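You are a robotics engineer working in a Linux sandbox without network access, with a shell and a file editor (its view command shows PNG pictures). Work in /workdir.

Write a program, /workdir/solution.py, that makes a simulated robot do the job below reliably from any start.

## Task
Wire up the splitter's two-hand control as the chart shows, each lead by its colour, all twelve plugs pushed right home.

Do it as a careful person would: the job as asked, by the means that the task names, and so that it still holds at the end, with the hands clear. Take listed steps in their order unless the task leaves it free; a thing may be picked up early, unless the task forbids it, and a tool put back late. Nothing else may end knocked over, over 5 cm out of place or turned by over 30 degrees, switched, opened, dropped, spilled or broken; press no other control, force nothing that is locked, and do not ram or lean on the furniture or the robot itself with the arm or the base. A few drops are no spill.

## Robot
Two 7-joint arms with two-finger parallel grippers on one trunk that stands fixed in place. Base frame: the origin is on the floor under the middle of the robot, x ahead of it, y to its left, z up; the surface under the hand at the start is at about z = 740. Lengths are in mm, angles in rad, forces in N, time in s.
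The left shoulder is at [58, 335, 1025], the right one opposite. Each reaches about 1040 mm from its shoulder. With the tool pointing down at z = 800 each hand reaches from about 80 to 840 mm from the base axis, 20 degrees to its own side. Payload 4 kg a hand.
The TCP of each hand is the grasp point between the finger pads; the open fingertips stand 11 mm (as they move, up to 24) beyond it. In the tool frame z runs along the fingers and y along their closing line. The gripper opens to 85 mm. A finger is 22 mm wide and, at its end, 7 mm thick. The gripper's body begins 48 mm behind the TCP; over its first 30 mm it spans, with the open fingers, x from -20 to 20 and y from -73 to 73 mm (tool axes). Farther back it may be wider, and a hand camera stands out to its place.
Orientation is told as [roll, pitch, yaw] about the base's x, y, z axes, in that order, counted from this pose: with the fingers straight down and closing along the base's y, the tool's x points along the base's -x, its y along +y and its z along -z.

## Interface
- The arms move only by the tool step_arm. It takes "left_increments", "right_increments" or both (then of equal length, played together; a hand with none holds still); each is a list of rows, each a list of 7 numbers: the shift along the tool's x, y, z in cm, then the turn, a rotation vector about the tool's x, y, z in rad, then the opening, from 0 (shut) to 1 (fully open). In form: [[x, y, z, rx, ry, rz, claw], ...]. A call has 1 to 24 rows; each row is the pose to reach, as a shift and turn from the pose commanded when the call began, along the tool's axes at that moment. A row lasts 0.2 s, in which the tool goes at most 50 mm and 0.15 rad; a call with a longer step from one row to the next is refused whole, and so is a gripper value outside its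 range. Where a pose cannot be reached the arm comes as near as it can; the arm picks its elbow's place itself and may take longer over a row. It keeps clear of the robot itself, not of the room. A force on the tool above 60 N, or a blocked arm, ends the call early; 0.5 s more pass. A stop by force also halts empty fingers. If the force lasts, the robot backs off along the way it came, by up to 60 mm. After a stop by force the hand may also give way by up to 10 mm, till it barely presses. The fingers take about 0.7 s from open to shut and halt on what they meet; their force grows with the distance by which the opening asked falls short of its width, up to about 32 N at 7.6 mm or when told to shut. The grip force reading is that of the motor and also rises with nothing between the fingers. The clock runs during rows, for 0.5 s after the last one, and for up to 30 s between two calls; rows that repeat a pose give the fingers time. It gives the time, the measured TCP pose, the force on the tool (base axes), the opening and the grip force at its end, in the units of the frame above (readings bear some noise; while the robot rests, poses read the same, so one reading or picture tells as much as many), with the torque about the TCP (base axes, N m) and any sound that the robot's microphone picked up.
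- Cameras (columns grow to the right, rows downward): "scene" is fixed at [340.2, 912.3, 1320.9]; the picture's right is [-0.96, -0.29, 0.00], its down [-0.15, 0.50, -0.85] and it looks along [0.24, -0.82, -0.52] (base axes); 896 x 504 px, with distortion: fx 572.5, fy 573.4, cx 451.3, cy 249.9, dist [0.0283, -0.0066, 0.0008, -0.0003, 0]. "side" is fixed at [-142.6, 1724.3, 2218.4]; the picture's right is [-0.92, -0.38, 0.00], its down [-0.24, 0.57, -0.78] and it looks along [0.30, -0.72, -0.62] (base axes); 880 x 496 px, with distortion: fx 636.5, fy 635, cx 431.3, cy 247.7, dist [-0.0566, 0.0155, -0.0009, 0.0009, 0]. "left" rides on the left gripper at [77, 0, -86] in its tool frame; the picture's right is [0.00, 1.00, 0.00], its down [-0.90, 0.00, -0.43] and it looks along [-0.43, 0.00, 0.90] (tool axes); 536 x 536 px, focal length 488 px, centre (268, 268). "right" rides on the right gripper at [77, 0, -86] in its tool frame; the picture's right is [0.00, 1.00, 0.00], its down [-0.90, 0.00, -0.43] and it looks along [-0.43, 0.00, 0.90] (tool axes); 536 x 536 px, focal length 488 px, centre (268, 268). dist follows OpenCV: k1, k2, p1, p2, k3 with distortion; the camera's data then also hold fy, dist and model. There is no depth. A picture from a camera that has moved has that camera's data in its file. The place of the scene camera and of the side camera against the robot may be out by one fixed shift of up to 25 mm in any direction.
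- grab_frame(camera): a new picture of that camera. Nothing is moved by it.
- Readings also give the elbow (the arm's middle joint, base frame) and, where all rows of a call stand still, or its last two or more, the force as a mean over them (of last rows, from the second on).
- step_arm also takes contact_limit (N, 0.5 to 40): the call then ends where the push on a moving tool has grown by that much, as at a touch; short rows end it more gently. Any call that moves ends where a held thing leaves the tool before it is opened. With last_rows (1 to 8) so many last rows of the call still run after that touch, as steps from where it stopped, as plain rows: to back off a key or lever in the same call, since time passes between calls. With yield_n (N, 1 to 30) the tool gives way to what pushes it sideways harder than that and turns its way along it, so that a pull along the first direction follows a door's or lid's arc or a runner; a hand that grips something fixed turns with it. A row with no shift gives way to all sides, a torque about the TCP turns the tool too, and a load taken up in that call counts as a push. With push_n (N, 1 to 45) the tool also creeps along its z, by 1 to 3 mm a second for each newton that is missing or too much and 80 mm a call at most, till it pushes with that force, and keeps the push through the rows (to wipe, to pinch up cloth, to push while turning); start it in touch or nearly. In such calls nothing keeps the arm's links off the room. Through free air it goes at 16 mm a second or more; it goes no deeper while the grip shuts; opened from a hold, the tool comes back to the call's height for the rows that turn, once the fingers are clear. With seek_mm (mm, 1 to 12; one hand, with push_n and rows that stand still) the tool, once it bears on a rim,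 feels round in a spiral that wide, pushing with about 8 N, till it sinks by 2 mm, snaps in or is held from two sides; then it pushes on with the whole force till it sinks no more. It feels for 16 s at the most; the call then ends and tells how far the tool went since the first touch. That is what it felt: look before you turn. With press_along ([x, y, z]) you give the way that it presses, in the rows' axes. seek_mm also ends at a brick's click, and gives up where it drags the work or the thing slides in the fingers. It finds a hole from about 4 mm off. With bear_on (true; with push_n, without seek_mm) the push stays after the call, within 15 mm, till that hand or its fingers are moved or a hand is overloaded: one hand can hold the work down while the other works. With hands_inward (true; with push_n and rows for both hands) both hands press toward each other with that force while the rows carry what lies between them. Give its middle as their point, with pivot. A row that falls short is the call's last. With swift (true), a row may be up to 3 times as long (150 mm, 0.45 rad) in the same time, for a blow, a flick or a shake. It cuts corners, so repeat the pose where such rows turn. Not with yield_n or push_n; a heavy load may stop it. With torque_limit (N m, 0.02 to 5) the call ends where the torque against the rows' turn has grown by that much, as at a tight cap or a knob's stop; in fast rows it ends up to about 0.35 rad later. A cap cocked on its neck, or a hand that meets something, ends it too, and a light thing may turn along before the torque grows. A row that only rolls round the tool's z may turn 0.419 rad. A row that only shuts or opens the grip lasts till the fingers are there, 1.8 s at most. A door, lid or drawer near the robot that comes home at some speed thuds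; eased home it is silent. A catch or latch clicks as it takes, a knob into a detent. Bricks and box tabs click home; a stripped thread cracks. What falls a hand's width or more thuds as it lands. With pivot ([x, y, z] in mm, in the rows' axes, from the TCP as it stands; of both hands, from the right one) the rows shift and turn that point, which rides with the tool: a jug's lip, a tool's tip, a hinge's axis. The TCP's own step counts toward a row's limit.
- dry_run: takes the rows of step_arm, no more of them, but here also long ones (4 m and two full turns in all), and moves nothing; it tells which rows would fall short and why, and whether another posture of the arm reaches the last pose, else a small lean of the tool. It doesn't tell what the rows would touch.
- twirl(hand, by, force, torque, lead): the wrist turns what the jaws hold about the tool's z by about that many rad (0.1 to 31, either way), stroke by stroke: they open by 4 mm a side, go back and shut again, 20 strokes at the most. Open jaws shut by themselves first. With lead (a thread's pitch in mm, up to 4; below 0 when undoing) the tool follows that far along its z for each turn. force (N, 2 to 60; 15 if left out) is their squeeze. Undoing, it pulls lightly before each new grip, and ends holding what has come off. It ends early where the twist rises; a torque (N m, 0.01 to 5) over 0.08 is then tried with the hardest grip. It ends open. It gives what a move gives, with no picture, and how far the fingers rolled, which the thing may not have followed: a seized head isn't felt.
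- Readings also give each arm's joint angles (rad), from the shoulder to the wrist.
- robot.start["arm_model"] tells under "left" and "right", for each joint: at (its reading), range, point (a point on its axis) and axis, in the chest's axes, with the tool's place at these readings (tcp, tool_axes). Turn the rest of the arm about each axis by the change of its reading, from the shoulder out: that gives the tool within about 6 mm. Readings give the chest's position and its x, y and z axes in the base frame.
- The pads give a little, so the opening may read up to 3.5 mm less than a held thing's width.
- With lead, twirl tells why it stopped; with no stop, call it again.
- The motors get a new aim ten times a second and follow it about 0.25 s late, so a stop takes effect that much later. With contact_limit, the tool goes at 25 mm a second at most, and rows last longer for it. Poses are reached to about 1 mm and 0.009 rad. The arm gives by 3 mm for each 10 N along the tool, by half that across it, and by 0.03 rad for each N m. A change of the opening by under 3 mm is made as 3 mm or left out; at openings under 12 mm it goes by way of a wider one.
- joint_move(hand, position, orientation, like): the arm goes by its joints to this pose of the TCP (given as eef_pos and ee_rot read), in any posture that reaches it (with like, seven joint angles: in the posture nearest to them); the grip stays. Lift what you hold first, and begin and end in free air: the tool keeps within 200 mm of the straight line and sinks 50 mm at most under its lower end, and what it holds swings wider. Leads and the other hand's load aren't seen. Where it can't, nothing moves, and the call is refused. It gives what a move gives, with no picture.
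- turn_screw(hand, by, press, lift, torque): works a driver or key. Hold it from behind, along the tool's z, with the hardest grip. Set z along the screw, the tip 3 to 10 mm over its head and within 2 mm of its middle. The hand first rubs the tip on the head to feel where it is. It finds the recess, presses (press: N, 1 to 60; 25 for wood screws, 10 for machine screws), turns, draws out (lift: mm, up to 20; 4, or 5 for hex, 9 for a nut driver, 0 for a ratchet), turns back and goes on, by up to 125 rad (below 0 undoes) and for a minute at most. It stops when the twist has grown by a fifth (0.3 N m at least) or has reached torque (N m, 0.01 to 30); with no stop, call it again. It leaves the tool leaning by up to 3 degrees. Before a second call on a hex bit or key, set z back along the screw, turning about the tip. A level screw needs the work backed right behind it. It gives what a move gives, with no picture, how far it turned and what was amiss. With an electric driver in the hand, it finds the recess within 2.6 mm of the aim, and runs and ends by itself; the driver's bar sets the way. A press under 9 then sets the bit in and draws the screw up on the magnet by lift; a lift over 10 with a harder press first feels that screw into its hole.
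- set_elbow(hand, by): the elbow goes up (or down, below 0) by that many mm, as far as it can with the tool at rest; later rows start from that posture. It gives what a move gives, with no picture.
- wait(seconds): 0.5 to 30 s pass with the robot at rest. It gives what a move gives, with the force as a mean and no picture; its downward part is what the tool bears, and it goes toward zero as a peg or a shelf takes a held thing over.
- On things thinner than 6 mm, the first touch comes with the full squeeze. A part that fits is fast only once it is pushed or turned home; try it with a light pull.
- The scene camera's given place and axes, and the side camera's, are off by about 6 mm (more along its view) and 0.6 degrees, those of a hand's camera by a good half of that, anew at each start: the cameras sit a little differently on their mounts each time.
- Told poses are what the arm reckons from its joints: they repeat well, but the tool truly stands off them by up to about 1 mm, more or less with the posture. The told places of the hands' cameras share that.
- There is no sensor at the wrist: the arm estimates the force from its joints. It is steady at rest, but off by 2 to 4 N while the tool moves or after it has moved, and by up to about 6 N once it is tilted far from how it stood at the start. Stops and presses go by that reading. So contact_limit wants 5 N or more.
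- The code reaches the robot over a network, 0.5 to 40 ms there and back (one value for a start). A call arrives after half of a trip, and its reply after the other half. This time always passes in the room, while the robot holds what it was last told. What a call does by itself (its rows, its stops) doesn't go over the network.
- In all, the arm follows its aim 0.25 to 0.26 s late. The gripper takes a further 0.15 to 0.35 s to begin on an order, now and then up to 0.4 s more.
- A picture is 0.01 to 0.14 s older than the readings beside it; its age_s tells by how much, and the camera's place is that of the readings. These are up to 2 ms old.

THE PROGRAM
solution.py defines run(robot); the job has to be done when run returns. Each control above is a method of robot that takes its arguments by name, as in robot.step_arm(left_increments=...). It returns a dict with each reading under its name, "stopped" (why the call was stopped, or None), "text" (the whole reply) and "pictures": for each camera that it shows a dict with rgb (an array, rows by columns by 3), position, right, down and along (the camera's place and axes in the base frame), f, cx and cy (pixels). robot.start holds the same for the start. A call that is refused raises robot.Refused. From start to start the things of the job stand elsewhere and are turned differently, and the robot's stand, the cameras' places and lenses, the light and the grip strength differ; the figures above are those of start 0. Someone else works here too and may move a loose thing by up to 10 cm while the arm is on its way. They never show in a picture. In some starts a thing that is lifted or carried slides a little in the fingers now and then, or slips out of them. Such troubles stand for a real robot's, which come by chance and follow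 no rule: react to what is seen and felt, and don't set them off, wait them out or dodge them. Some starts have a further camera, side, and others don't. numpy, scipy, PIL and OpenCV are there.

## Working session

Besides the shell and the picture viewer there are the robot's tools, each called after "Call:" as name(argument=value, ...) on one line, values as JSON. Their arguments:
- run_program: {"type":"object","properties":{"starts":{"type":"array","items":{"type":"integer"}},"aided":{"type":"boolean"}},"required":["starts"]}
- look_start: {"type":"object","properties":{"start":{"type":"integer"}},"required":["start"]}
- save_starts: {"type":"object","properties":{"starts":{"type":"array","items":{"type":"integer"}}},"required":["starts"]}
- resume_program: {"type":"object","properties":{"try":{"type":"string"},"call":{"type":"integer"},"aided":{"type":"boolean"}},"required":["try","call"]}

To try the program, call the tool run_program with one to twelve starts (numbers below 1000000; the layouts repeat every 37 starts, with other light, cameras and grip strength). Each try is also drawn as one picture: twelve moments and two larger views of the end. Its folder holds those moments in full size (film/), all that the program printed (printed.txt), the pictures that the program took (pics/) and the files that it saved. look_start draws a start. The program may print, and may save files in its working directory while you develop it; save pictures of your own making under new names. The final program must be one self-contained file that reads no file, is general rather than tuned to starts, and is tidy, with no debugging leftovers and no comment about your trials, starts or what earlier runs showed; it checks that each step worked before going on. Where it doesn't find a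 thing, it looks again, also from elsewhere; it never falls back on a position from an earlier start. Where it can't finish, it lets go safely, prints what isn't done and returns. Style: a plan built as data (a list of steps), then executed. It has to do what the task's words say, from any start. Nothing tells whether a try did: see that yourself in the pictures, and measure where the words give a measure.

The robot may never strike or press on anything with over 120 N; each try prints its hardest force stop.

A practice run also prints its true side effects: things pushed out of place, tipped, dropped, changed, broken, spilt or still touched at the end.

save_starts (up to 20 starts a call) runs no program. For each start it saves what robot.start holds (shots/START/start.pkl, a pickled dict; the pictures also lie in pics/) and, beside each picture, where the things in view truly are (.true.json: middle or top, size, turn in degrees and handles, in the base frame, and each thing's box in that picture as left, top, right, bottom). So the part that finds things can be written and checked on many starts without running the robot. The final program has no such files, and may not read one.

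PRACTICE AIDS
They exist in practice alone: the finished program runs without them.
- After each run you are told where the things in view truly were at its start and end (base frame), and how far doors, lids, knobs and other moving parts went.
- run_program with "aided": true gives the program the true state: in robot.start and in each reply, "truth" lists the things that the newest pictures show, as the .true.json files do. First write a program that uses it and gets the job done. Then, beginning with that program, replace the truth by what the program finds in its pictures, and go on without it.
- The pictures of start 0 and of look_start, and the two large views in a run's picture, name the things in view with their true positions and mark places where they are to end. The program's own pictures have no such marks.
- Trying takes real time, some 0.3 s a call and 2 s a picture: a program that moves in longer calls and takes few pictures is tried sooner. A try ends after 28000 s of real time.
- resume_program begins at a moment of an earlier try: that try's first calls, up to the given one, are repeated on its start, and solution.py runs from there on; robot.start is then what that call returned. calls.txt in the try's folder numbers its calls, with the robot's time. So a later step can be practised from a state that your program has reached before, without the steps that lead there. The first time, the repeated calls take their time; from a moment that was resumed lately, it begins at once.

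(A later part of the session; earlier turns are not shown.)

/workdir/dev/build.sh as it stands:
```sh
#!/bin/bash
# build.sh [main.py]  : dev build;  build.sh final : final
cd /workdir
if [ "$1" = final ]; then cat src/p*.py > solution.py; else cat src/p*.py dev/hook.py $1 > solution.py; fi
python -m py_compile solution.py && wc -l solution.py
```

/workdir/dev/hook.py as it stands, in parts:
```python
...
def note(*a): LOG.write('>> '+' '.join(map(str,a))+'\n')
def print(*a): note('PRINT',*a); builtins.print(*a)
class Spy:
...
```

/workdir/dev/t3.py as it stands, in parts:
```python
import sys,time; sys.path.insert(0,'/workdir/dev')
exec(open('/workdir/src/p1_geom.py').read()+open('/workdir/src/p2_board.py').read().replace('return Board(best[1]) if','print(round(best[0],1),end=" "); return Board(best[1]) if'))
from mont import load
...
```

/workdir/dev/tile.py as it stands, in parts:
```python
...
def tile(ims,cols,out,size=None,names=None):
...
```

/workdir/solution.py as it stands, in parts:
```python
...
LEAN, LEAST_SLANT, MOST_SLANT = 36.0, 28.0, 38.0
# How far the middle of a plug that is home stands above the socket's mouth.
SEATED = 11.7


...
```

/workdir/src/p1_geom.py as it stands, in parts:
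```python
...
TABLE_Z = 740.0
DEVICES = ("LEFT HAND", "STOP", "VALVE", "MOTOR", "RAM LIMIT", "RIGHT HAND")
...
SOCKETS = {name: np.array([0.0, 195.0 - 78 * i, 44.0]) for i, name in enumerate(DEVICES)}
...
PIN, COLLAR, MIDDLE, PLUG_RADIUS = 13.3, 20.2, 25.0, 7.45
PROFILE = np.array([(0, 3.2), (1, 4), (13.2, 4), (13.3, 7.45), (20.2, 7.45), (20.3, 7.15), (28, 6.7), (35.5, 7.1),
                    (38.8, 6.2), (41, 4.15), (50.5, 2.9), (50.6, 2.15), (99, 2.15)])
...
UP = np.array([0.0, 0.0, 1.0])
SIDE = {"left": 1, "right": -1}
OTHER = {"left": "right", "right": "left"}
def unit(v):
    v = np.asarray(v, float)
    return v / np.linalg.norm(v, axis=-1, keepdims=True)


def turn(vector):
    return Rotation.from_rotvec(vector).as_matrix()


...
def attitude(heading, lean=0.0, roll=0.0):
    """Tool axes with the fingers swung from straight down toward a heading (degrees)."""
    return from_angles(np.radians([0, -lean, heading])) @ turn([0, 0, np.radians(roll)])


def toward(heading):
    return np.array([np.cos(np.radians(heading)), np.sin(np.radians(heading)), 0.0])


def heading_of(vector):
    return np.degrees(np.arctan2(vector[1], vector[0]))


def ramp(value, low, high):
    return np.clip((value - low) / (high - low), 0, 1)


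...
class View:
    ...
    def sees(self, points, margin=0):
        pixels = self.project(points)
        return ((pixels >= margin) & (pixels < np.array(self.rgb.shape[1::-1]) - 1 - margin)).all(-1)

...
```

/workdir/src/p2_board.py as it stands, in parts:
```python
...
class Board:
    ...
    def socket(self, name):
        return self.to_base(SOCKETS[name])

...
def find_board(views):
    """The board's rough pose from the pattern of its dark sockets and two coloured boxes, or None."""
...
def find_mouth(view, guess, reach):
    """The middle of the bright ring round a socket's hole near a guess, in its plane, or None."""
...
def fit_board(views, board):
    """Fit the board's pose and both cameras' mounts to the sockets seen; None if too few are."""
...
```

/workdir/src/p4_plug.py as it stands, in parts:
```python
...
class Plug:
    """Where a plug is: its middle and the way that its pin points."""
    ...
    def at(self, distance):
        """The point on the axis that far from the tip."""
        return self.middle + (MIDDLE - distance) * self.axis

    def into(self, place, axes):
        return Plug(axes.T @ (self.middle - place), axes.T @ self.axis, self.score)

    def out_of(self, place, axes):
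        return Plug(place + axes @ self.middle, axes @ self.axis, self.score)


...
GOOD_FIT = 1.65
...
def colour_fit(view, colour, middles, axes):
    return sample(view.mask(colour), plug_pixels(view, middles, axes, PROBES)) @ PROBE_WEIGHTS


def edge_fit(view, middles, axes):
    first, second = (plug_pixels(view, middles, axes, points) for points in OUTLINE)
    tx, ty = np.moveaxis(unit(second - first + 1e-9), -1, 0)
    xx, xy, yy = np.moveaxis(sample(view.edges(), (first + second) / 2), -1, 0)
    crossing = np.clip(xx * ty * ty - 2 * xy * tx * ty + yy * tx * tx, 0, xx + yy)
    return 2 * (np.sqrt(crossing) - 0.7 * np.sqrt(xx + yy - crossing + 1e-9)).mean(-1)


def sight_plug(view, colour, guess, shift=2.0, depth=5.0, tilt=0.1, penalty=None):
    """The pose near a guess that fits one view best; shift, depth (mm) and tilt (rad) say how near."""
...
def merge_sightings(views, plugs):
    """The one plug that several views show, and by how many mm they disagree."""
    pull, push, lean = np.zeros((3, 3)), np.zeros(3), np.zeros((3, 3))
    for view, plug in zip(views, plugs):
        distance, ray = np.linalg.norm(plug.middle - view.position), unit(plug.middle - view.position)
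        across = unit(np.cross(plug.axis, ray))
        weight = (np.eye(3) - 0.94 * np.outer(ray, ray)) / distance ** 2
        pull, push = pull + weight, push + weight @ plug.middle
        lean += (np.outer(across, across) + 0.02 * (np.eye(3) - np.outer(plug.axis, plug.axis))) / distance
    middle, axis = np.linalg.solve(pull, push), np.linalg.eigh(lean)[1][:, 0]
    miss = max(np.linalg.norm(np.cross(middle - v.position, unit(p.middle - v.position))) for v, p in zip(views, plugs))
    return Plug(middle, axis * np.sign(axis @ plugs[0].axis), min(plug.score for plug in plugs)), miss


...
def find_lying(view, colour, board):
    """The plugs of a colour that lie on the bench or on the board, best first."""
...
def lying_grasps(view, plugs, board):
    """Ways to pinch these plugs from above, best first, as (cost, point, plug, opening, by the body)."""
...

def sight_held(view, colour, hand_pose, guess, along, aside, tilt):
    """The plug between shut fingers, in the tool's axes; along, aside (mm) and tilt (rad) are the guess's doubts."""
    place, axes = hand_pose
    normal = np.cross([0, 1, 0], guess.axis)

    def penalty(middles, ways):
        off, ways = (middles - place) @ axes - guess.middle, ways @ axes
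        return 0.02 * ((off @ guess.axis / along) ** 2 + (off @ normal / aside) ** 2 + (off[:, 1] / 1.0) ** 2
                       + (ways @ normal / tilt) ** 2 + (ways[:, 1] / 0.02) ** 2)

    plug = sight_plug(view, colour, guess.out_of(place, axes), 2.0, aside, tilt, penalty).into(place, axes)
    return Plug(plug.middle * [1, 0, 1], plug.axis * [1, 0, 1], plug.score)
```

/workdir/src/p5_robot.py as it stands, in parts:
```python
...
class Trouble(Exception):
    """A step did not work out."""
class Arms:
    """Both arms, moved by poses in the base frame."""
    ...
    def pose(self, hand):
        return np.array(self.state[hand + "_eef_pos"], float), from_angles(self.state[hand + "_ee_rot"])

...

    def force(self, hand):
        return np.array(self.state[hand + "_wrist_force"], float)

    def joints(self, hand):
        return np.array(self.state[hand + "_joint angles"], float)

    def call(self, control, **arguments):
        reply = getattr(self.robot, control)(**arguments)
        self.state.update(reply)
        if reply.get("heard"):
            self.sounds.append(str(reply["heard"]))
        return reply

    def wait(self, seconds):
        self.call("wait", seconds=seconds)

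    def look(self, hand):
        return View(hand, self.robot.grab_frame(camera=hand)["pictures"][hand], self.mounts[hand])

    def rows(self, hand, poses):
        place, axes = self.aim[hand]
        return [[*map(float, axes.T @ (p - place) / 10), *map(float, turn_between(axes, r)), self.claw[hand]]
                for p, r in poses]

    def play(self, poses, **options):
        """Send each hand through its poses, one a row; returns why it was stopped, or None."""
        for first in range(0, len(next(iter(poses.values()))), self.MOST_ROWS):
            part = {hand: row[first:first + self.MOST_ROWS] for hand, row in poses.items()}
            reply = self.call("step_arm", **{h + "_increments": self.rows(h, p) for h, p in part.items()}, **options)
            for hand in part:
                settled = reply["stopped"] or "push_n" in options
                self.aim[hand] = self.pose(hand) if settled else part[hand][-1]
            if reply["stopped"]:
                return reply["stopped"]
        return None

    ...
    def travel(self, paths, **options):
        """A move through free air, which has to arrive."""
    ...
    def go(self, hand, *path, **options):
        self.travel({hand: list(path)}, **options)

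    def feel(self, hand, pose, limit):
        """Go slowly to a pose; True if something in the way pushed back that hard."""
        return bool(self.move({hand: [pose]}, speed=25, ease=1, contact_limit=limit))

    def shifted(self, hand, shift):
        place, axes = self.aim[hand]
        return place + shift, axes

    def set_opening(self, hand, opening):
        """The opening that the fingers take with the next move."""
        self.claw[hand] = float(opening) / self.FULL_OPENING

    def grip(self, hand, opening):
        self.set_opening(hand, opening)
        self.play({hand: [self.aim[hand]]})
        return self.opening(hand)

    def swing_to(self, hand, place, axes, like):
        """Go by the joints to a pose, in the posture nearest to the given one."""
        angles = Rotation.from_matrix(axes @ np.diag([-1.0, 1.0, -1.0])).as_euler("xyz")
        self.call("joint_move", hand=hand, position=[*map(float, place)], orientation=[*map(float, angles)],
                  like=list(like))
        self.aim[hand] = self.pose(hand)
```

```bash
cd /workdir; cp -r src /tmp/src_old; python - <<'EOF'
import re
p=open('src/p4_plug.py').read()
i=p.index('def sight_held')
p=p[:i]+'''def sight_held(view, hand_pose, guess):
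    """The plug between the fingers as their own camera shows it; it and the guess are in the tool's axes."""
    grid = np.array(list(product(np.arange(-13, 13.1, 0.5), np.arange(-1.5, 1.6, 0.5), np.arange(-0.3, 0.21, 0.05))))
    along, across, tilt = grid.T[..., None]
    middles = guess.middle * [1, 0, 1] + along * guess.axis + across * [0, 1, 0]
    ways = np.cos(tilt) * guess.axis + np.sin(tilt) * np.cross([0, 1, 0], guess.axis)
    place, axes = hand_pose
    scores = edge_fit(view, place + middles @ axes.T, ways @ axes.T)
    best = (scores - 0.01 * ((along / 4) ** 2 + (tilt / 0.1) ** 2)[:, 0]).argmax()
    note(f"held {grid[best].round(2)} {scores[best]:.2f}")
    return Plug(middles[best], guess.axis, scores[best])


def sight_standing(view, colour, mouth):
    """How well a plug of that colour is seen in a socket, and by how many mm it stands above home."""
    grid = np.array(list(product([0], np.arange(-1.5, 1.6, 0.5), np.arange(-3, 9, 0.25))))
    middles, axes = mouth + SEATED * UP + grid, np.tile(-UP, (len(grid), 1))
    scores = colour_fit(view, colour, middles, axes) + edge_fit(view, middles, axes)
    return scores.max() * view.sees(mouth + SEATED * UP, 30), grid[scores.argmax(), 2]
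'''
p=p.replace('''        weight = (np.eye(3) - 0.94 * np.outer(ray, ray)) / distance ** 2
''','''        trust = 0.05 + ramp(plug.score, 0.9, GOOD_FIT)
        weight = trust * (np.eye(3) - 0.94 * np.outer(ray, ray)) / distance ** 2
''').replace('''        lean += (np.outer(across, across) + 0.02 * (np.eye(3) - np.outer(plug.axis, plug.axis))) / distance
''','''        lean += trust * (np.outer(across, across) + 0.02 * (np.eye(3) - np.outer(plug.axis, plug.axis))) / distance
''')
open('src/p4_plug.py','w').write(p)
p=open('src/p1_geom.py').read()
p=p.replace('''PROFILE = np''','''# How far the middle of a plug that is home stands above the socket's mouth.
SEATED = MIDDLE - PIN
PROFILE = np''')
open('src/p1_geom.py','w').write(p)
p=open('src/p5_robot.py').read()
p=p.replace('''                settled = reply["stopped"] or "push_n" in options
                self.aim[hand] = self.pose(hand) if settled else part[hand][-1]
''','''                self.aim[hand] = self.pose(hand) if reply["stopped"] else part[hand][-1]
''')
p=p.replace('''        reply = getattr(self.robot, control)(**arguments)
        self.state.update(reply)
''','''        try:
            reply = getattr(self.robot, control)(**arguments)
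        except self.robot.Refused as refusal:
            raise Trouble(f"{control} was refused: {refusal}") from refusal
        self.state.update(reply)
''')
p=p.replace('''    def play(self, poses''','''    def reaches(self, hand, *path):
        reply = self.robot.dry_run(**{hand + "_increments": self.rows(hand, path)})
        return not any("fall short" in key for key in reply)

    def play(self, poses''')
p=p.replace('''    def force(self, hand):
        return np.array(self.state[hand + "_wrist_force"], float)

''','')
open('src/p5_robot.py','w').write(p)
EOF
cat > src/p6_job.py <<'EOF'

# ------------------------------------------------------------------ the job

# Joint angles with the elbows out and the last joint in the middle of its range; alike for both arms.
POSTURE = (-0.8, 0.75, -1.71, 1.39, -2.37, -1.79, -0.75)
WATCHING_POSTURE = (-0.6, 1.2, -2.1, 1.6, -2.2, -1.5, 0.3)
# A lead is held up here while it changes hands, and its free plug then hangs about that far below.
HANGER, DROP = np.array([480.0, 0.0, 1340.0]), 365.0
# The rows that a hanging lead needs for one swing; a move evened out over as many leaves it still.
SWING = 6
# A plug is held lengthwise with the fingers at a slant to it (degrees), so that its cable passes the wrist.
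LEAN, LEAST_SLANT, MOST_SLANT = 36.0, 28.0, 38.0
# Where the pin taps for its hole, forward and aside of the aim.
TAPS = ((0, 0), (1.5, 0), (-1.5, 0), (3, 0), (-3, 0), (0.7, 1.4), (0.7, -1.4), (-0.7, 1.4), (-0.7, -1.4),
        (4.5, 0), (-4.5, 0))
# The tries to press a plug home: a fresh grasp (how far behind the usual one), the force and the rocking angle.
PRESSES = ((None, 22, 3), (None, 24, 6), (0, 26, 3), (None, 30, 6), (22, 36, 3), (None, 44, 4.5))
# How far the arm gives under each newton of a press, upward and backward.
GIVE = (0.55, 0.07)


def lengthwise(slant, behind=0.0):
    """A plug held lengthwise, in the tool's axes."""
    axis = np.array([np.sin(np.radians(slant)), 0, np.cos(np.radians(slant))])
    return Plug([0, 0, 20.5] + behind * axis, axis)


def slant_of(held):
    return np.degrees(np.arctan2(held.axis[0], held.axis[2]))


def pinched(plug, hand_pose):
    """A plug in the tool's axes once the fingers have shut on it."""
    plug = plug.into(*hand_pose)
    return Plug(plug.middle * [1, 0, 1], plug.axis * [1, 0, 1], plug.score)


def holding_pose(held, target, heading):
    """The pose of a hand that puts the plug which it holds in the target's place."""
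    axes = attitude(heading, slant_of(held))
    bend = np.cross(axes @ held.axis, target.axis)
    axes = turn(unit(bend + 1e-12) * np.arctan2(np.linalg.norm(bend), axes @ held.axis @ target.axis)) @ axes
    return target.middle - axes @ held.middle, axes


def ways_in(hand, plug):
    """The headings from which to take a hanging plug, best first; its pin should not point at the hand."""
    def cost(heading):
        away, aside = (np.degrees(plug.axis @ toward(heading + quarter)) for quarter in (0, 90))
        return min(away - 1, 0) ** 2 + (aside / 10) ** 2 + ((heading * SIDE[hand] + 65) / 25) ** 2

    return sorted(SIDE[hand] * np.arange(-110, 11, 10), key=cost)


def on_body(opening):
    return 13 < opening < 15.8


class Wiring:
    """What the robot knows of the bench and of its hands, and the steps that it can take."""

    def __init__(self, robot):
        self.arms = Arms(robot)
        self.board = self.chart = None
        self.held = dict.fromkeys(SIDE)
        self.ready = set()
        self.seated = set()

    # -------------------------------------------------------------- looking round

    def look_from(self, place, heading=0.0, lean=0.0, centre=0.0):
        """A view from each hand; the right hand's pose mirrors the left one's."""
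        self.arms.travel({hand: [(np.multiply(place, [1, side, 1]) + [0.0, centre, 0], attitude(heading * side, lean))]
                          for hand, side in SIDE.items()})
        return [self.arms.look(hand) for hand in SIDE]

    def park(self):
        """Bring the empty hands up over their own sides of the bench, open and in the working posture."""
        for hand, side in SIDE.items():
            if self.held[hand] is None:
                place, axes = self.arms.aim[hand]
                if place[2] < 890:
                    self.arms.go(hand, (place + unit(UP - axes[:, 2]) * (930 - place[2]), axes))
                self.arms.set_opening(hand, 85)
                self.arms.swing_to(hand, [470, 330 * side, 1100], attitude(0), POSTURE)

    def survey_board(self):
        """Find the board, and with it how the two cameras truly sit."""
        for x, y in ((470, 160), (420, 130), (540, 200)):
            views = self.look_from([x, y, 1060])
            rough = find_board(views)
            if rough:
                front, centre = rough.origin[:2]
                views += self.look_from([front - 30, 140, 940], -10, 20, centre)
                views += self.look_from([front + 10, 130, 905], -55, 20, centre)
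                fitted = fit_board(views, rough)
                if fitted:
                    self.board, self.arms.mounts = fitted
                    return
        raise Trouble("the board was not found")

    def read_wiring(self):
        front, centre = self.board.origin[:2]
        for back, y, heading in ((30, 130, -14), (90, 110, -3), (90, 200, -25)):
            views = self.look_from([front - back, y, 1160], heading, 39, centre)
            readings = [reading for reading in map(read_chart, views) if reading]
            if readings and readings[0] == readings[-1]:
                self.chart = readings[0]
                return
        raise Trouble("the chart could not be read")

    # -------------------------------------------------------------- taking a lead from the bench

    def spot_lead(self, colour):
        """The plug with the best grasp that is seen from high above the bench."""
        for x, y in ((470, 330), (450, 500), (400, 130), (560, 300), (380, 330)):
            grasps = [grasp for view in self.look_from([x, y, 1100])
                      for grasp in lying_grasps(view, find_lying(view, colour, self.board), self.board)]
            if grasps:
                return min(grasps, key=lambda grasp: grasp[0])[2]
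        raise Trouble("it was not found")

    def way_round(self, hand, place, heading, lean=0.0):
        """A path for fingers that point down, which turns the way round that the last joint allows."""
        start, axes = self.arms.aim[hand]
        now, joint = heading_of(-axes[:, 0]), SIDE[hand] * np.degrees(self.arms.joints(hand)[6])
        heading = now + joint - np.clip((joint + now - heading + 180) % 360 - 180, -170, 170)
        return ((start + place) / 2, attitude((now + heading) / 2, lean / 2)), (place, attitude(heading, lean))

    def pick_up(self, colour):
        """Pinch a lying plug from above; if neither is free, pull the lead clear by its cable instead."""
        self.park()
        plug = self.spot_lead(colour)
        hand = "left" if plug.middle[1] > 0 else "right"
        heading = heading_of(-plug.axis)
        beside = plug.middle + 150 * UP + 55 * toward(heading + 90 * SIDE[hand])
        self.arms.go(hand, *self.way_round(hand, beside, heading))
        first = self.arms.look(hand)
        grasps = lying_grasps(first, find_lying(first, colour, self.board), self.board)
        if not grasps:
            raise Trouble("it is no longer there")
        _, point, plug, opening, by_body = grasps[0]
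        self.arms.set_opening(hand, opening)
        self.arms.go(hand, *self.way_round(hand, point + 95 * UP, heading_of(-plug.axis)))
        second, axes = self.arms.look(hand), self.arms.aim[hand][1]
        found, miss = merge_sightings([first, second], [plug, sight_plug(second, colour, plug, shift=1.5, depth=3)])
        note(f"lying {found.middle.round(1)} {found.axis.round(2)} {found.score:.2f} {miss:.1f} {by_body} {opening}")
        if found.score < GOOD_FIT - 0.2 or miss > 2.5:
            raise Trouble("its plug has moved")
        place = point + found.middle - plug.middle
        place[2] = 19 + (place[2] if place[2] > TABLE_Z + 11 else TABLE_Z + PLUG_RADIUS - 1.5 * (not by_body))
        self.arms.go(hand, (place + 22 * UP, axes), speed=150)
        self.arms.feel(hand, (place, axes), 8)
        if on_body(self.arms.grip(hand, 0)) and by_body:
            self.held[hand] = pinched(found, self.arms.pose(hand))
            return
        if not by_body:
            away = np.array([0, 45.0 * SIDE[hand], 0])
            self.arms.go(hand, (place + 90 * UP, axes), (place + away + 15 * UP, axes), speed=120)
        self.arms.grip(hand, opening)

    # -------------------------------------------------------------- changing hands

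    def hanger_pose(self, holder):
        heading = -60 * SIDE[holder]
        return HANGER - 30 * toward(heading), attitude(heading, 55)

    def watching_pose(self, hand, heading):
        return HANGER - (DROP - 115) * UP - 125 * toward(heading * SIDE[hand]), attitude(heading * SIDE[hand], 34)

    def hold_up(self, holder):
        """Raise a plug till the whole lead hangs free over the place where it was, and carry it to the middle."""
        place, axes = self.arms.aim[holder]
        if place[2] < 1200:
            top = np.array([np.clip(place[0], 470, 580), place[1], 1290])
            self.arms.go(holder, (place + 70 * UP, axes), *self.way_round(holder, top, -15 * SIDE[holder], 50),
                         speed=170, ease=SWING)
        self.arms.go(holder, self.hanger_pose(holder), ease=SWING)

    def still_view(self, hand):
        """A view taken once nothing swings in it any more."""
        view = self.arms.look(hand)
        for _ in range(12):
            self.arms.wait(2.9)
            view, before = self.arms.look(hand), view
            if (np.abs(cv2.GaussianBlur(view.rgb - before.rgb, (0, 0), 2.5)).max(-1) > 0.08).sum() < 80:
                break
        return view

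    def watch_hanging(self, hand, colour):
        """Look at the hanging plug from three sides."""
        self.arms.set_opening(hand, 60)
        self.arms.swing_to(hand, *self.watching_pose(hand, -105), WATCHING_POSTURE)
        views = [self.still_view(hand)]
        for heading in (-75, -45):
            self.arms.go(hand, self.watching_pose(hand, heading))
            views.append(self.arms.look(hand))
        plug, miss = find_hanging(views, colour, HANGER - DROP * UP, (75, 75, 66))
        note(f"hanging {plug.middle.round(1)} {plug.axis.round(2)} {plug.score:.2f} {miss:.1f}")
        if plug.score < GOOD_FIT - 0.55 or miss > 6:
            raise Trouble("no plug is seen hanging from it")
        return plug, views

    def take_hanging(self, hand, colour):
        """Take the free plug lengthwise while the other hand holds the lead up."""
        self.hold_up(OTHER[hand])
        plug, views = self.watch_hanging(hand, colour)
        for heading in ways_in(hand, plug):
            back = -toward(heading)
            grasp = lengthwise(np.clip(LEAN + np.degrees(plug.axis @ back), LEAST_SLANT, MOST_SLANT))
            place, axes = holding_pose(grasp, plug, heading)
            path = (place + 110 * back + 30 * UP, axes), (place + 50 * back, axes)
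            if self.arms.reaches(hand, *path, (place, axes)):
                break
        self.arms.go(hand, *path)
        views.append(self.arms.look(hand))
        plug, miss = merge_sightings(views, [sight_plug(view, colour, plug, shift=1, depth=3) for view in views])
        note(f"hanging {plug.middle.round(1)} {plug.axis.round(2)} {plug.score:.2f} {miss:.1f} h{heading} s{slant_of(grasp):.0f}")
        self.arms.go(hand, holding_pose(grasp, plug, heading), speed=70)
        if not on_body(self.arms.grip(hand, 0)):
            self.arms.grip(hand, 60)
            self.arms.go(hand, self.arms.shifted(hand, 80 * back))
            raise Trouble("the fingers missed its hanging plug")
        self.held[hand] = pinched(plug, self.arms.pose(hand))
        self.ready.add(hand)

    def let_hang(self, hand):
        """Change places, so that the other hand holds the lead up, and let this hand's plug hang from it."""
        holder, side = OTHER[hand], SIDE[hand]
        level = HANGER - 190 * UP
        self.arms.travel({hand: [(level + [0, 140 * side, 0], attitude(-90 * side, 60))],
                          holder: [(level - [10, 130 * side, 0], attitude(55 * side, 40))]})
        self.arms.call("set_elbow", hand=hand, by=100.0)
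        axes = attitude(-90 * side, min(slant_of(self.held[hand]), 86))
        self.arms.travel({hand: [(HANGER - (DROP + 5) * UP - axes @ self.held[hand].middle, axes)],
                          holder: [self.hanger_pose(holder)]})
        self.release(hand, 60)
        self.arms.go(hand, self.arms.shifted(hand, [0, 90 * side, 0]), self.watching_pose(hand, -90))

    def release(self, hand, opening):
        self.arms.grip(hand, opening)
        self.held[hand] = None
        self.ready.discard(hand)

    # -------------------------------------------------------------- plugging

    def heading(self, hand):
        """The way that a hand faces at a socket."""
        return self.board.heading - 25 * SIDE[hand]

    def over(self, hand, mouth, height, held=None):
        """The pose that puts the held plug's tip that high over a socket's mouth."""
        return holding_pose(held or self.held[hand], Plug(mouth + (MIDDLE + height) * UP, -UP), self.heading(hand))

    def depth(self, hand, mouth):
        return (mouth - self.held[hand].out_of(*self.arms.pose(hand)).at(0))[2]

    def stand_by(self, hand, mouth):
        """A path that keeps this hand's plug, if it has one, clear of a socket but within the cable's reach."""
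        place = np.array([self.board.origin[0] - 10, mouth[1] + 220 * SIDE[hand], 0])
        path = [(place + z * UP, attitude(-40 * SIDE[hand], LEAN)) for z in (1010, 950)]
        return {hand: path} if self.held[hand] else {}

    def look_at_held(self, hand):
        """Correct the place of the plug in the fingers; returns the view."""
        view = self.arms.look(hand)
        self.held[hand] = sight_held(view, self.arms.pose(hand), self.held[hand])
        return view

    def press(self, hand, poses):
        stopped = self.arms.play({hand: poses})
        if stopped:
            raise Trouble(stopped)

    def find_hole(self, hand, mouth):
        """Tap round the aim till the pin sinks in."""
        place, axes = self.over(hand, mouth, 0)
        for forward, aside in TAPS:
            spot = place + forward * toward(self.heading(hand)) + aside * toward(self.heading(hand) + 90)
            lifted = np.r_[self.arms.aim[hand][0][:2], place[2] + 3.5]
            self.press(hand, [(lifted, axes), *((spot + z * UP, axes) for z in (3.5, 1, -3, -6.5, -9))])
            note(f"tap {forward} {aside} {self.depth(hand, mouth):.1f}")
            if self.depth(hand, mouth) > 3.7:
                return True
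        return False

    def rock(self, hand, mouth, force, angle):
        """Press the plug down and rock it about its pin, which frees one that is wedged; then ease off."""
        start, axes = self.arms.aim[hand]
        home, pin = np.r_[start[:2], self.over(hand, mouth, -PIN)[0][2]], mouth - 4 * UP
        give = -force * (GIVE[0] * UP + GIVE[1] * toward(self.heading(hand)))
        angles = np.interp(np.arange(0, 4 * angle + 0.1, 1.5), angle * np.array([0, 1, 3, 4]), [0, -angle, angle, 0])
        turns = [turn(np.radians(a) * toward(self.heading(hand) + 90)) for a in angles]
        self.press(hand, [(start + (home + give - start) * k / 3, axes) for k in (1, 2, 3)]
                   + [(pin + by @ (home - pin) + give, by @ axes) for by in turns])
        note(f"rock {force} {angle} {self.depth(hand, mouth):.1f} {self.arms.sounds}")
        self.press(hand, [(np.r_[start[:2], self.arms.pose(hand)[0][2] - 1.5], axes)])

    def press_home(self, hand, mouth):
        """Press harder, and with a fresh grasp, till the plug is heard to snap in or is seen to be home."""
        for behind, force, angle in PRESSES:
            if behind is not None:
                self.look_at_held(hand)
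                depth = self.depth(hand, mouth)
                if not 6 < depth < PIN - 1:
                    return depth > 6
                self.arms.grip(hand, 22)
                self.held[hand] = lengthwise(LEAN, behind)
                self.arms.go(hand, self.over(hand, mouth, -depth), speed=40)
                self.arms.grip(hand, 0)
            self.rock(hand, mouth, force, angle)
            if self.arms.heard("snap"):
                self.rock(hand, mouth, 20, 3)
                return True
        return False

    def plug_in(self, hand, socket):
        """Push this hand's plug home, while the other hand keeps its plug within the cable's reach."""
        mouth = self.board.socket(socket)
        self.arms.travel({hand: [self.over(hand, mouth, z) for z in (130, 35)], **self.stand_by(OTHER[hand], mouth)})
        seen = find_mouth(self.look_at_held(hand), mouth, 3)
        note(f"mouth {socket} {None if seen is None else (seen - mouth).round(1)}")
        mouth = mouth if seen is None else seen
        self.arms.go(hand, self.over(hand, mouth, 4), speed=60)
        self.arms.sounds.clear()
        self.ready.discard(hand)
        if not (self.find_hole(hand, mouth) and self.press_home(hand, mouth)):
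            self.arms.go(hand, self.over(hand, mouth, 45), speed=40)
            raise Trouble(f"its plug did not go into {socket}")
        self.seated.add(socket)
        self.let_go(hand, socket)

    def let_go(self, hand, socket):
        self.release(hand, 28)
        place, axes = self.arms.aim[hand]
        self.arms.go(hand, (place - 60 * axes[:, 2], axes), speed=100)
        view = self.arms.look(hand)  # dev
        note("standing", socket, np.round(sight_standing(view, self.arms.robot.colour, self.board.socket(socket)), 2))
        self.arms.go(hand, (np.array([470, place[1] + 200 * SIDE[hand], 1020]), attitude(-25 * SIDE[hand], 20)))

    def take_seated(self, hand, socket):
        """Take hold of the plug in a socket."""
        self.park()
        mouth, grasp = self.board.socket(socket), lengthwise(LEAN)
        place, axes = self.over(hand, mouth, -PIN, grasp)
        self.arms.set_opening(hand, 28)
        self.arms.travel({hand: [(place - back * axes[:, 2], axes) for back in (150, 45)],
                          **self.stand_by(OTHER[hand], mouth)})
        self.arms.feel(hand, (place, axes), 10)
        if self.arms.grip(hand, 0) < 13:
            self.seated.discard(socket)
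            self.let_go(hand, socket)
            raise Trouble(f"its plug is no longer in {socket}")
        self.held[hand] = grasp

    def unplug(self, hand, socket):
        self.take_seated(hand, socket)
        self.seated.discard(socket)
        self.arms.go(hand, self.arms.shifted(hand, 60 * UP), speed=30)
        self.ready.add(hand)

    # -------------------------------------------------------------- one lead after another

    def sockets(self, colour):
        """The socket that each hand sees to."""
        return dict(zip(SIDE, sorted(self.chart[colour], key=lambda name: -SOCKETS[name][1])))

    def feel_grips(self):
        """Note which hands have lost their plugs, or no longer hold them by the body."""
        for hand in SIDE:
            if not on_body(self.arms.opening(hand)):
                self.ready.discard(hand)
            if self.arms.opening(hand) < 2:
                self.held[hand] = None

    def next_step(self, colour):
        """What this lead needs now, as a step; None once both of its plugs are home."""
        sockets = self.sockets(colour)
        to_do = sorted((hand for hand in SIDE if sockets[hand] not in self.seated), key=lambda h: sockets[h] in DEVICES)
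        holding = [hand for hand in SIDE if self.held[hand]]
        if not to_do:
            return None
        if set(to_do) <= self.ready:
            return self.plug_in, to_do[0], sockets[to_do[0]]
        if len(to_do) == 1:
            return self.unplug, OTHER[to_do[0]], sockets[OTHER[to_do[0]]]
        if len(holding) == 2:
            return self.let_hang, next(hand for hand in holding if hand not in self.ready)
        if holding:
            return self.take_hanging, OTHER[holding[0]], colour
        return self.pick_up, colour

    def wire(self, colour):
        """Take the next step that this lead needs, again and again, till both of its plugs are home."""
        for _ in range(18):
            self.feel_grips()
            step = self.next_step(colour)
            if step is None:
                return
            action, *arguments = step
            try:
                action(*arguments)
            except Trouble as trouble:
                print(f"{colour} lead: {trouble}")
                self.arms.wait(1.0)
                self.feel_grips()
                self.park()
        raise Trouble(f"the {colour} lead could not be wired")
EOF
python - <<'EOF'
p=open('/workdir/src/p5_robot.py').read()
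p=p.replace('''    def wait(self, seconds):''','''    def heard(self, word):
        return any(word in sound for sound in self.sounds)

    def wait(self, seconds):''')
open('/workdir/src/p5_robot.py','w').write(p)
EOF
cat > dev/m_one.py <<'EOF'

def run(robot):
    spy=Spy(robot); w=Wiring(spy); spy.job=w
    global find_hanging
    real=find_hanging
    def helped(views,colour,near,reach):
        plug,miss=real(views,colour,near,reach)
        ts=[t for t in spy.truth or [] if t['name']==colour+' plug' and 890<t['centre'][2]<1150]
        if ts and (np.linalg.norm(ts[0]['centre']-plug.middle)>4.5 or plug.score<1.1):
            note('BAD find_hanging',plug.middle.round(),plug.score,miss)
            plug,miss=real(views,colour,np.array(ts[0]['centre']),(3,3,3)); plug.score+=10; miss=0
        return plug,miss
    find_hanging=helped
    w.park(); w.survey_board(); w.read_wiring(); note(w.board.pose.round(2))
    for c in ('white','red','green','blue','yellow','orange'):
        spy.colour=c; w.wire(c)
    w.park(); spy.colour=''
    f,c=w.board.origin[:2]
    w.look_from([f-60,130,960],-10,35,c); w.look_from([f+10,90,960],0,30,c); w.look_from([f+20,130,960],-35,35,c); w.park()
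    return
EOF
cat > dev/sum.py <<'EOF'
import sys,re,glob
for d in sys.argv[1:]:
    L=open(d+'/log.txt').read().split('\n'); taps=[];rocks=[];st=[];out=[];last=''
    for l in L:
        m=re.match(r'#(\d+)',l)
        if m: n=m.group(1)
        m=re.search(r' t=(\d+)/(\d+)',l)
        if m: last=m.group(0)
        if l.startswith('>> mouth'): taps.append(0); rocks.append('')
        if l.startswith('>> tap'): taps[-1]+=1
        if l.startswith('>> rock') and rocks: rocks[-1]+='s' if 'snap' in l else '.'
        if l.startswith('>> standing'): st.append('/'.join(re.findall(r'-?\d+\.\d*',l)[-2:]))
        if re.search('PRINT|BAD|REFUSED|thud|pop|click|False \d',l): out.append(f'  #{n} '+(l[:170] if l[0]=='>' else l.split()[1]+' '+l[-60:]))
    print(d,last,'taps',''.join(map(str,taps)),' '.join(rocks)); print('  stand',' '.join(st)); print('\n'.join(out[:14]))
EOF
dev/build.sh dev/m_one.py
```

```text
1083 solution.py
```

```bash
cd /workdir; python - <<'EOF'
p=open('src/p6_job.py').read()
p=p.replace('''# The tries to press a plug home: a fresh grasp (how far behind the usual one), the force and the rocking angle.
PRESSES = ((None, 22, 3), (None, 24, 6), (0, 26, 3), (None, 30, 6), (22, 36, 3), (None, 44, 4.5))
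''','')
p=p.replace('''def lengthwise(slant, behind=0.0):
    """A plug held lengthwise, in the tool's axes."""
    axis = np.array([np.sin(np.radians(slant)), 0, np.cos(np.radians(slant))])
    return Plug([0, 0, 20.5] + behind * axis, axis)
''','''def lengthwise(slant, middle=(0, 0, 20.5)):
    """A plug held lengthwise, in the tool's axes."""
    return Plug(middle, [np.sin(np.radians(slant)), 0, np.cos(np.radians(slant))])


BY_BODY, BY_NECK = lengthwise(LEAN), lengthwise(LEAN, (20, 0, 37))
# The tries to press a plug home: a fresh grasp or None, the force and the rocking angle.
PRESSES = ((None, 22, 3), (None, 24, 6), (BY_BODY, 26, 3), (None, 30, 6), (BY_NECK, 36, 3), (None, 44, 4.5))
''')
p=p.replace('''for behind, force, angle in PRESSES:
            if behind is not None:''','''for grasp, force, angle in PRESSES:
            if grasp:''').replace('self.held[hand] = lengthwise(LEAN, behind)','self.held[hand] = grasp')
p=p.replace('''        mouth, grasp = self.board.socket(socket), lengthwise(LEAN)
        place, axes = self.over(hand, mouth, -PIN, grasp)''','''        mouth = self.board.socket(socket)
        place, axes = self.over(hand, mouth, -PIN, BY_BODY)''').replace('''in {socket}")
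        self.held[hand] = grasp''','''in {socket}")
        self.held[hand] = BY_BODY''')
open('src/p6_job.py','w').write(p)
EOF
dev/build.sh dev/m_one.py
```

```text
1085 solution.py
```

Call:
run_program(starts=[1,2,5,8], aided=true)

```text
start 1: the program crashed; ended at 438 s after 278 calls; force stops 0; side effects: hc green a is still touched; hc green b is still touched; picture: runs/018_start1/film.png
truly, at the start (base frame, mm): green lead middle [578.0, 296.0, 743.0]; green plug middle [453.0, 317.0, 747.0], turned -92.0 degrees; green plug middle [451.0, 283.0, 747.0], turned -92.0 degrees; yellow lead middle [506.0, -473.0, 743.0]; yellow plug middle [381.0, -449.0, 747.0], turned -93.0 degrees; yellow plug middle [379.0, -483.0, 747.0], turned -93.0 degrees; white lead middle [625.0, 203.0, 745.0]; white plug middle [542.0, 230.0, 747.0], turned -99.0 degrees; white plug middle [536.0, 197.0, 747.0], turned -99.0 degrees; red lead middle [626.0, -330.0, 743.0]; red plug middle [502.0, -302.0, 747.0], turned -95.0 degrees; red plug middle [499.0, -336.0, 747.0], turned -95.0 degrees; orange lead middle [537.0, 425.0, 743.0]; orange plug middle [413.0, 399.0, 747.0], turned -71.0 degrees; orange plug middle [424.0, 367.0, 747.0], turned -71.0 degrees; blue lead middle [512.0, -360.0, 743.0]
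truly, at the end (base frame, mm): green lead middle [569.0, -50.0, 961.0]; green plug middle [532.0, -156.0, 973.0], turned 12.0 degrees; green plug middle [646.0, 53.0, 943.0], turned -82.0 degrees; yellow lead middle [506.0, -473.0, 743.0]; yellow plug middle [381.0, -449.0, 747.0], turned -93.0 degrees; yellow plug middle [379.0, -483.0, 747.0], turned -93.0 degrees; white lead middle [616.0, -129.0, 888.0]; white plug middle [649.0, -29.0, 812.0], turned -68.0 degrees; white plug middle [532.0, -168.0, 796.0], turned -129.0 degrees; red lead middle [639.0, 39.0, 826.0]; red plug middle [532.0, 67.0, 796.0], turned -157.0 degrees; red plug middle [649.0, -71.0, 812.0], turned -2.0 degrees; orange lead middle [537.0, 425.0, 743.0]; orange plug middle [413.0, 399.0, 747.0], turned -71.0 degrees; orange plug middle [424.0, 367.0, 747.0], turned -71.0 degrees; blue lead middle [532.0, -366.0, 743.0]
green lead: the left hand fell short of its aim
green lead: the left hand fell short of its aim
green lead: the left hand fell short of its aim
green lead: the left hand fell short of its aim
green lead: the left hand fell short of its aim
green lead: the left hand fell short of its aim
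green lead: the left hand fell short of its aim
green lead: the left hand fell short of its aim
green lead: the left hand fell short of its aim
green lead: the left hand fell short of its aim
green lead: the left hand fell short of its aim
green lead: the left hand fell short of its aim
green lead: the left hand fell short of its aim
green lead: the left hand fell short of its aim
Traceback (most recent call last):
  File "solution.py", line 1081, in run
    spy.colour=c; w.wire(c)
                  ~~~~~~^^^
  File "solution.py", line 1029, in wire
    raise Trouble(f"the {colour} lead could not be wired")
<run_path>.Trouble: the green lead could not be wired

start 2: the program crashed; ended at 432 s after 274 calls; force stops 0; side effects: hc green a is still touched; hc green b is still touched; picture: runs/018_start2/film.png
truly, at the start (base frame, mm): green lead middle [695.0, 259.0, 743.0]; green plug middle [578.0, 308.0, 747.0], turned -105.0 degrees; green plug middle [569.0, 275.0, 747.0], turned -105.0 degrees; yellow lead middle [733.0, -490.0, 743.0]; yellow plug middle [618.0, -545.0, 747.0], turned -57.0 degrees; yellow plug middle [636.0, -574.0, 747.0], turned -57.0 degrees; white lead middle [546.0, 168.0, 768.0]; white plug middle [446.0, 232.0, 747.0], turned -113.0 degrees; white plug middle [432.0, 201.0, 747.0], turned -113.0 degrees; red lead middle [631.0, -328.0, 744.0]; red plug middle [509.0, -299.0, 747.0], turned -96.0 degrees; red plug middle [503.0, -323.0, 747.0], turned -94.0 degrees; orange lead middle [562.0, 327.0, 743.0]; orange plug middle [469.0, 314.0, 747.0], turned -127.0 degrees; orange plug middle [448.0, 287.0, 747.0], turned -127.0 degrees; blue lead middle [586.0, -361.0, 743.0]
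truly, at the end (base frame, mm): green lead middle [618.0, -51.0, 965.0]; green plug middle [582.0, -158.0, 977.0], turned 14.0 degrees; green plug middle [695.0, 52.0, 948.0], turned -84.0 degrees; yellow lead middle [733.0, -490.0, 743.0]; yellow plug middle [618.0, -545.0, 747.0], turned -57.0 degrees; yellow plug middle [636.0, -574.0, 747.0], turned -57.0 degrees; white lead middle [640.0, -132.0, 810.0]; white plug middle [699.0, -29.0, 812.0], turned 154.0 degrees; white plug middle [582.0, -167.0, 796.0], turned 66.0 degrees; red lead middle [693.0, 40.0, 820.0]; red plug middle [582.0, 67.0, 796.0], turned -155.0 degrees; red plug middle [699.0, -71.0, 812.0], turned -16.0 degrees; orange lead middle [562.0, 326.0, 743.0]; orange plug middle [469.0, 314.0, 747.0], turned -127.0 degrees; orange plug middle [448.0, 287.0, 747.0], turned -127.0 degrees; blue lead middle [586.0, -361.0, 743.0]
green lead: the left hand fell short of its aim
green lead: the left hand fell short of its aim
green lead: the left hand fell short of its aim
green lead: the left hand fell short of its aim
green lead: the left hand fell short of its aim
green lead: the left hand fell short of its aim
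green lead: the left hand fell short of its aim
green lead: the left hand fell short of its aim
green lead: the left hand fell short of its aim
green lead: the left hand fell short of its aim
green lead: the left hand fell short of its aim
green lead: the left hand fell short of its aim
green lead: the left hand fell short of its aim
green lead: the left hand fell short of its aim
Traceback (most recent call last):
  File "solution.py", line 1081, in run
    spy.colour=c; w.wire(c)
                  ~~~~~~^^^
  File "solution.py", line 1029, in wire
    raise Trouble(f"the {colour} lead could not be wired")
<run_path>.Trouble: the green lead could not be wired

start 5: the program crashed; ended at 422 s after 269 calls; force stops 0; side effects: hc green a is still touched; hc green b is still touched; picture: runs/018_start5/film.png
truly, at the start (base frame, mm): green lead middle [615.0, 396.0, 743.0]; green plug middle [489.0, 415.0, 747.0], turned -91.0 degrees; green plug middle [489.0, 381.0, 747.0], turned -91.0 degrees; yellow lead middle [698.0, -440.0, 743.0]; yellow plug middle [577.0, -399.0, 747.0], turned -101.0 degrees; yellow plug middle [571.0, -432.0, 747.0], turned -101.0 degrees; white lead middle [533.0, 312.0, 743.0]; white plug middle [411.0, 340.0, 747.0], turned -102.0 degrees; white plug middle [404.0, 307.0, 747.0], turned -102.0 degrees; red lead middle [515.0, -234.0, 743.0]; red plug middle [406.0, -169.0, 747.0], turned -113.0 degrees; red plug middle [392.0, -200.0, 747.0], turned -113.0 degrees; orange lead middle [656.0, 579.0, 743.0]; orange plug middle [531.0, 554.0, 747.0], turned -71.0 degrees; orange plug middle [542.0, 522.0, 747.0], turned -71.0 degrees; blue lead middle [516.0, -312.0, 743.0]
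truly, at the end (base frame, mm): green lead middle [558.0, 40.0, 974.0]; green plug middle [531.0, -57.0, 993.0], turned 12.0 degrees; green plug middle [630.0, 140.0, 956.0], turned -82.0 degrees; yellow lead middle [698.0, -440.0, 743.0]; yellow plug middle [577.0, -399.0, 747.0], turned -101.0 degrees; yellow plug middle [571.0, -432.0, 747.0], turned -101.0 degrees; white lead middle [650.0, -34.0, 823.0]; white plug middle [649.0, 71.0, 812.0], turned -145.0 degrees; white plug middle [532.0, -67.0, 796.0], turned -38.0 degrees; red lead middle [643.0, 138.0, 826.0]; red plug middle [532.0, 167.0, 796.0], turned -157.0 degrees; red plug middle [649.0, 29.0, 812.0], turned -17.0 degrees; orange lead middle [656.0, 579.0, 743.0]; orange plug middle [531.0, 554.0, 747.0], turned -71.0 degrees; orange plug middle [542.0, 522.0, 747.0], turned -71.0 degrees; blue lead middle [516.0, -312.0, 743.0]
green lead: the left hand fell short of its aim
green lead: the left hand fell short of its aim
green lead: the left hand fell short of its aim
green lead: the left hand fell short of its aim
green lead: the left hand fell short of its aim
green lead: the left hand fell short of its aim
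green lead: the left hand fell short of its aim
green lead: the left hand fell short of its aim
green lead: the left hand fell short of its aim
green lead: the left hand fell short of its aim
green lead: the left hand fell short of its aim
green lead: the left hand fell short of its aim
green lead: the left hand fell short of its aim
green lead: the left hand fell short of its aim
Traceback (most recent call last):
  File "solution.py", line 1081, in run
    spy.colour=c; w.wire(c)
                  ~~~~~~^^^
  File "solution.py", line 1029, in wire
    raise Trouble(f"the {colour} lead could not be wired")
<run_path>.Trouble: the green lead could not be wired

start 8: the program ran to its end; ended at 881 s after 563 calls; force stops 0; side effects: none; picture: runs/018_start8/film.png
truly, at the start (base frame, mm): green lead middle [576.0, 399.0, 744.0]; green plug middle [450.0, 418.0, 747.0], turned -90.0 degrees; green plug middle [450.0, 384.0, 747.0], turned -90.0 degrees; yellow lead middle [624.0, -337.0, 743.0]; yellow plug middle [498.0, -361.0, 747.0], turned -72.0 degrees; yellow plug middle [509.0, -393.0, 747.0], turned -72.0 degrees; white lead middle [601.0, 349.0, 744.0]; white plug middle [481.0, 334.0, 747.0], turned -73.0 degrees; white plug middle [478.0, 300.0, 747.0], turned -74.0 degrees; red lead middle [676.0, -200.0, 743.0]; red plug middle [549.0, -224.0, 747.0], turned -55.0 degrees; red plug middle [568.0, -252.0, 747.0], turned -55.0 degrees; orange lead middle [547.0, 557.0, 743.0]; orange plug middle [422.0, 531.0, 747.0], turned -71.0 degrees; orange plug middle [433.0, 499.0, 747.0], turned -71.0 degrees; blue lead middle [508.0, -310.0, 743.0]
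truly, at the end (base frame, mm): green lead middle [632.0, 67.0, 829.0]; green plug middle [649.0, 155.0, 812.0], turned 177.0 degrees; green plug middle [532.0, 89.0, 796.0], turned 5.0 degrees; yellow lead middle [590.0, 186.0, 809.0]; yellow plug middle [649.0, 113.0, 812.0], turned -107.0 degrees; yellow plug middle [532.0, 245.0, 796.0], turned -164.0 degrees; white lead middle [638.0, -39.0, 805.0]; white plug middle [649.0, 70.0, 812.0], turned -178.0 degrees; white plug middle [532.0, -67.0, 796.0], turned -25.0 degrees; red lead middle [639.0, 132.0, 827.0]; red plug middle [649.0, 29.0, 812.0], turned -127.0 degrees; red plug middle [532.0, 167.0, 796.0], turned 58.0 degrees; orange lead middle [633.0, -114.0, 805.0]; orange plug middle [649.0, -13.0, 813.0], turned 170.0 degrees; orange plug middle [532.0, -145.0, 796.0], turned -21.0 degrees; blue lead middle [629.0, 41.0, 825.0]
white lead: stopped in row 7 (left hand): the held thing left the tool; the commanded pose is now the measured one
yellow lead: the right hand fell short of its aim
```

```bash
cd /workdir; python dev/sum.py runs/018_start* | awk '!/green lead: the left hand fell short/ || c++<2'; grep -n -m1 -B14 "PRINT green" runs/018_start1/log.txt | cut -c1-220
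```

```text
runs/018_start1  t=438/1120 taps 3313 ss ss ss ss
  stand 0.91/0.5 1.79/1. 2.02/1. 1.93/0.75
  #71 >> BAD find_hanging [ 460.   25. 1009.] 1.0347484971371002 1.132381650630669
  #251 >> PRINT green lead: the left hand fell short of its aim
  #253 >> PRINT green lead: the left hand fell short of its aim
runs/018_start2  t=432/1089 taps 1111 ss ss ss ss
  stand 0.69/0.25 1.6/0.25 1.66/0.25 1.92/1.
runs/018_start5  t=422/1022 taps 2111 ss ss ss ss
  stand 0.88/0. 1.64/0. 2.09/0.25 1.97/0.5
runs/018_start8  t=881/2212 taps 316141121121 ss ss ss ss ss ss ss ss ss ss .ss ss
  stand 0.8/0.5 1.65/-0.75 1.99/0. 1.98/1. 1.87/1. 1.82/0.75 1.94/0. 1.79/0. 1.79/1.25 1.72/1.75 1.71/0.25 1.99/-0.75
  #27 >> PRINT white lead: stopped in row 7 (left hand): the held thing left the tool; the commanded pose is now the measured one
  #83 >> BAD find_hanging [485.  18. 984.] 1.4677380443166559 1.6375471043610799
  #258 >> BAD find_hanging [478.  12. 980.] 1.9132427064185136 2.489651799036954
  #451 >> PRINT yellow lead: the right hand fell short of its aim
279-#239 pic left watch_hanging/still_view [472,-12,1329]t20 [429,-5,978]t30 rerr[-1.1,0.3,-0.1]t-0
280-#240 still_view/wait t=391/1011   
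281-#241 pic left watch_hanging/still_view [472,-12,1329]t20 [429,-5,978]t30 rerr[-1.1,0.3,-0.1]t-0
282-#242 take_hanging/watch_hanging t=393/1015 l [448,121,1090] F[-2,0,2] op60.5 j[-0.7,1.0,-2.1,1.7,-2.2,-1.3,0.0] e1243  
283-#243 pic left take_hanging/watch_hanging [472,-12,1329]t20 [429,-5,978]t30 rerr[-1.1,0.3,-0.2]t-0
284-#244 take_hanging/watch_hanging t=394/1021 l [391,89,1090] F[-2,0,1] op59.8 j[-0.8,0.6,-2.1,2.0,-2.2,-1.0,-0.7] e1366  
285-#245 pic left take_hanging/watch_hanging [472,-12,1329]t20 [429,-5,978]t30 rerr[-1.1,0.3,-0.2]t-0
286->> hanging [428.7  -5.7 975.8] [ 0.49  0.13 -0.86] 2.05 0.7
287-#247 take_hanging t=397/1029 l [365,14,987] F[-1,1,1] op60.5 j[-1.1,-0.5,-2.2,2.2,-1.9,-0.5,-1.9] e1399  
288-#248 pic left take_hanging [472,-12,1329]t20 [429,-5,978]t30 rerr[-1.2,0.2,-0.1]t-0
289->> hanging [429.3  -4.8 976.1] [ 0.49  0.11 -0.87] 2.05 1.0 h-20 s28
290-#249 take_hanging t=399/1034 l [413,-3,988] F[-2,1,2] op59.8 j[-1.2,-0.5,-2.2,2.2,-1.9,-0.4,-1.8] e1389  
291-#250 take_hanging/grip t=401/1037 l [413,-3,988] F[-2,0,1] op15.0 j[-1.2,-0.5,-2.2,2.2,-1.9,-0.4,-1.8] e1389  
292-#251 plug_in t=404/1048 l [612,51,973] F[0,0,2] op15.0 j[-2.6,-0.5,-3.1,1.6,-3.0,-0.5,-0.1] e1400 | r [520,-160,1011] F[3,2,-1] op15.0 j[-0.8,0.9,-1.8,2.0,-1.9,-0.9,-0.6] e1295  
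293:>> PRINT green lead: the left hand fell short of its aim/workdir/dev/sum.py:13: SyntaxWarning: invalid escape sequence '\d'
  if re.search('PRINT|BAD|REFUSED|thud|pop|click|False \d',l): out.append(f'  #{n} '+(l[:170] if l[0]=='>' else l.split()[1]+' '+l[-60:]))
```

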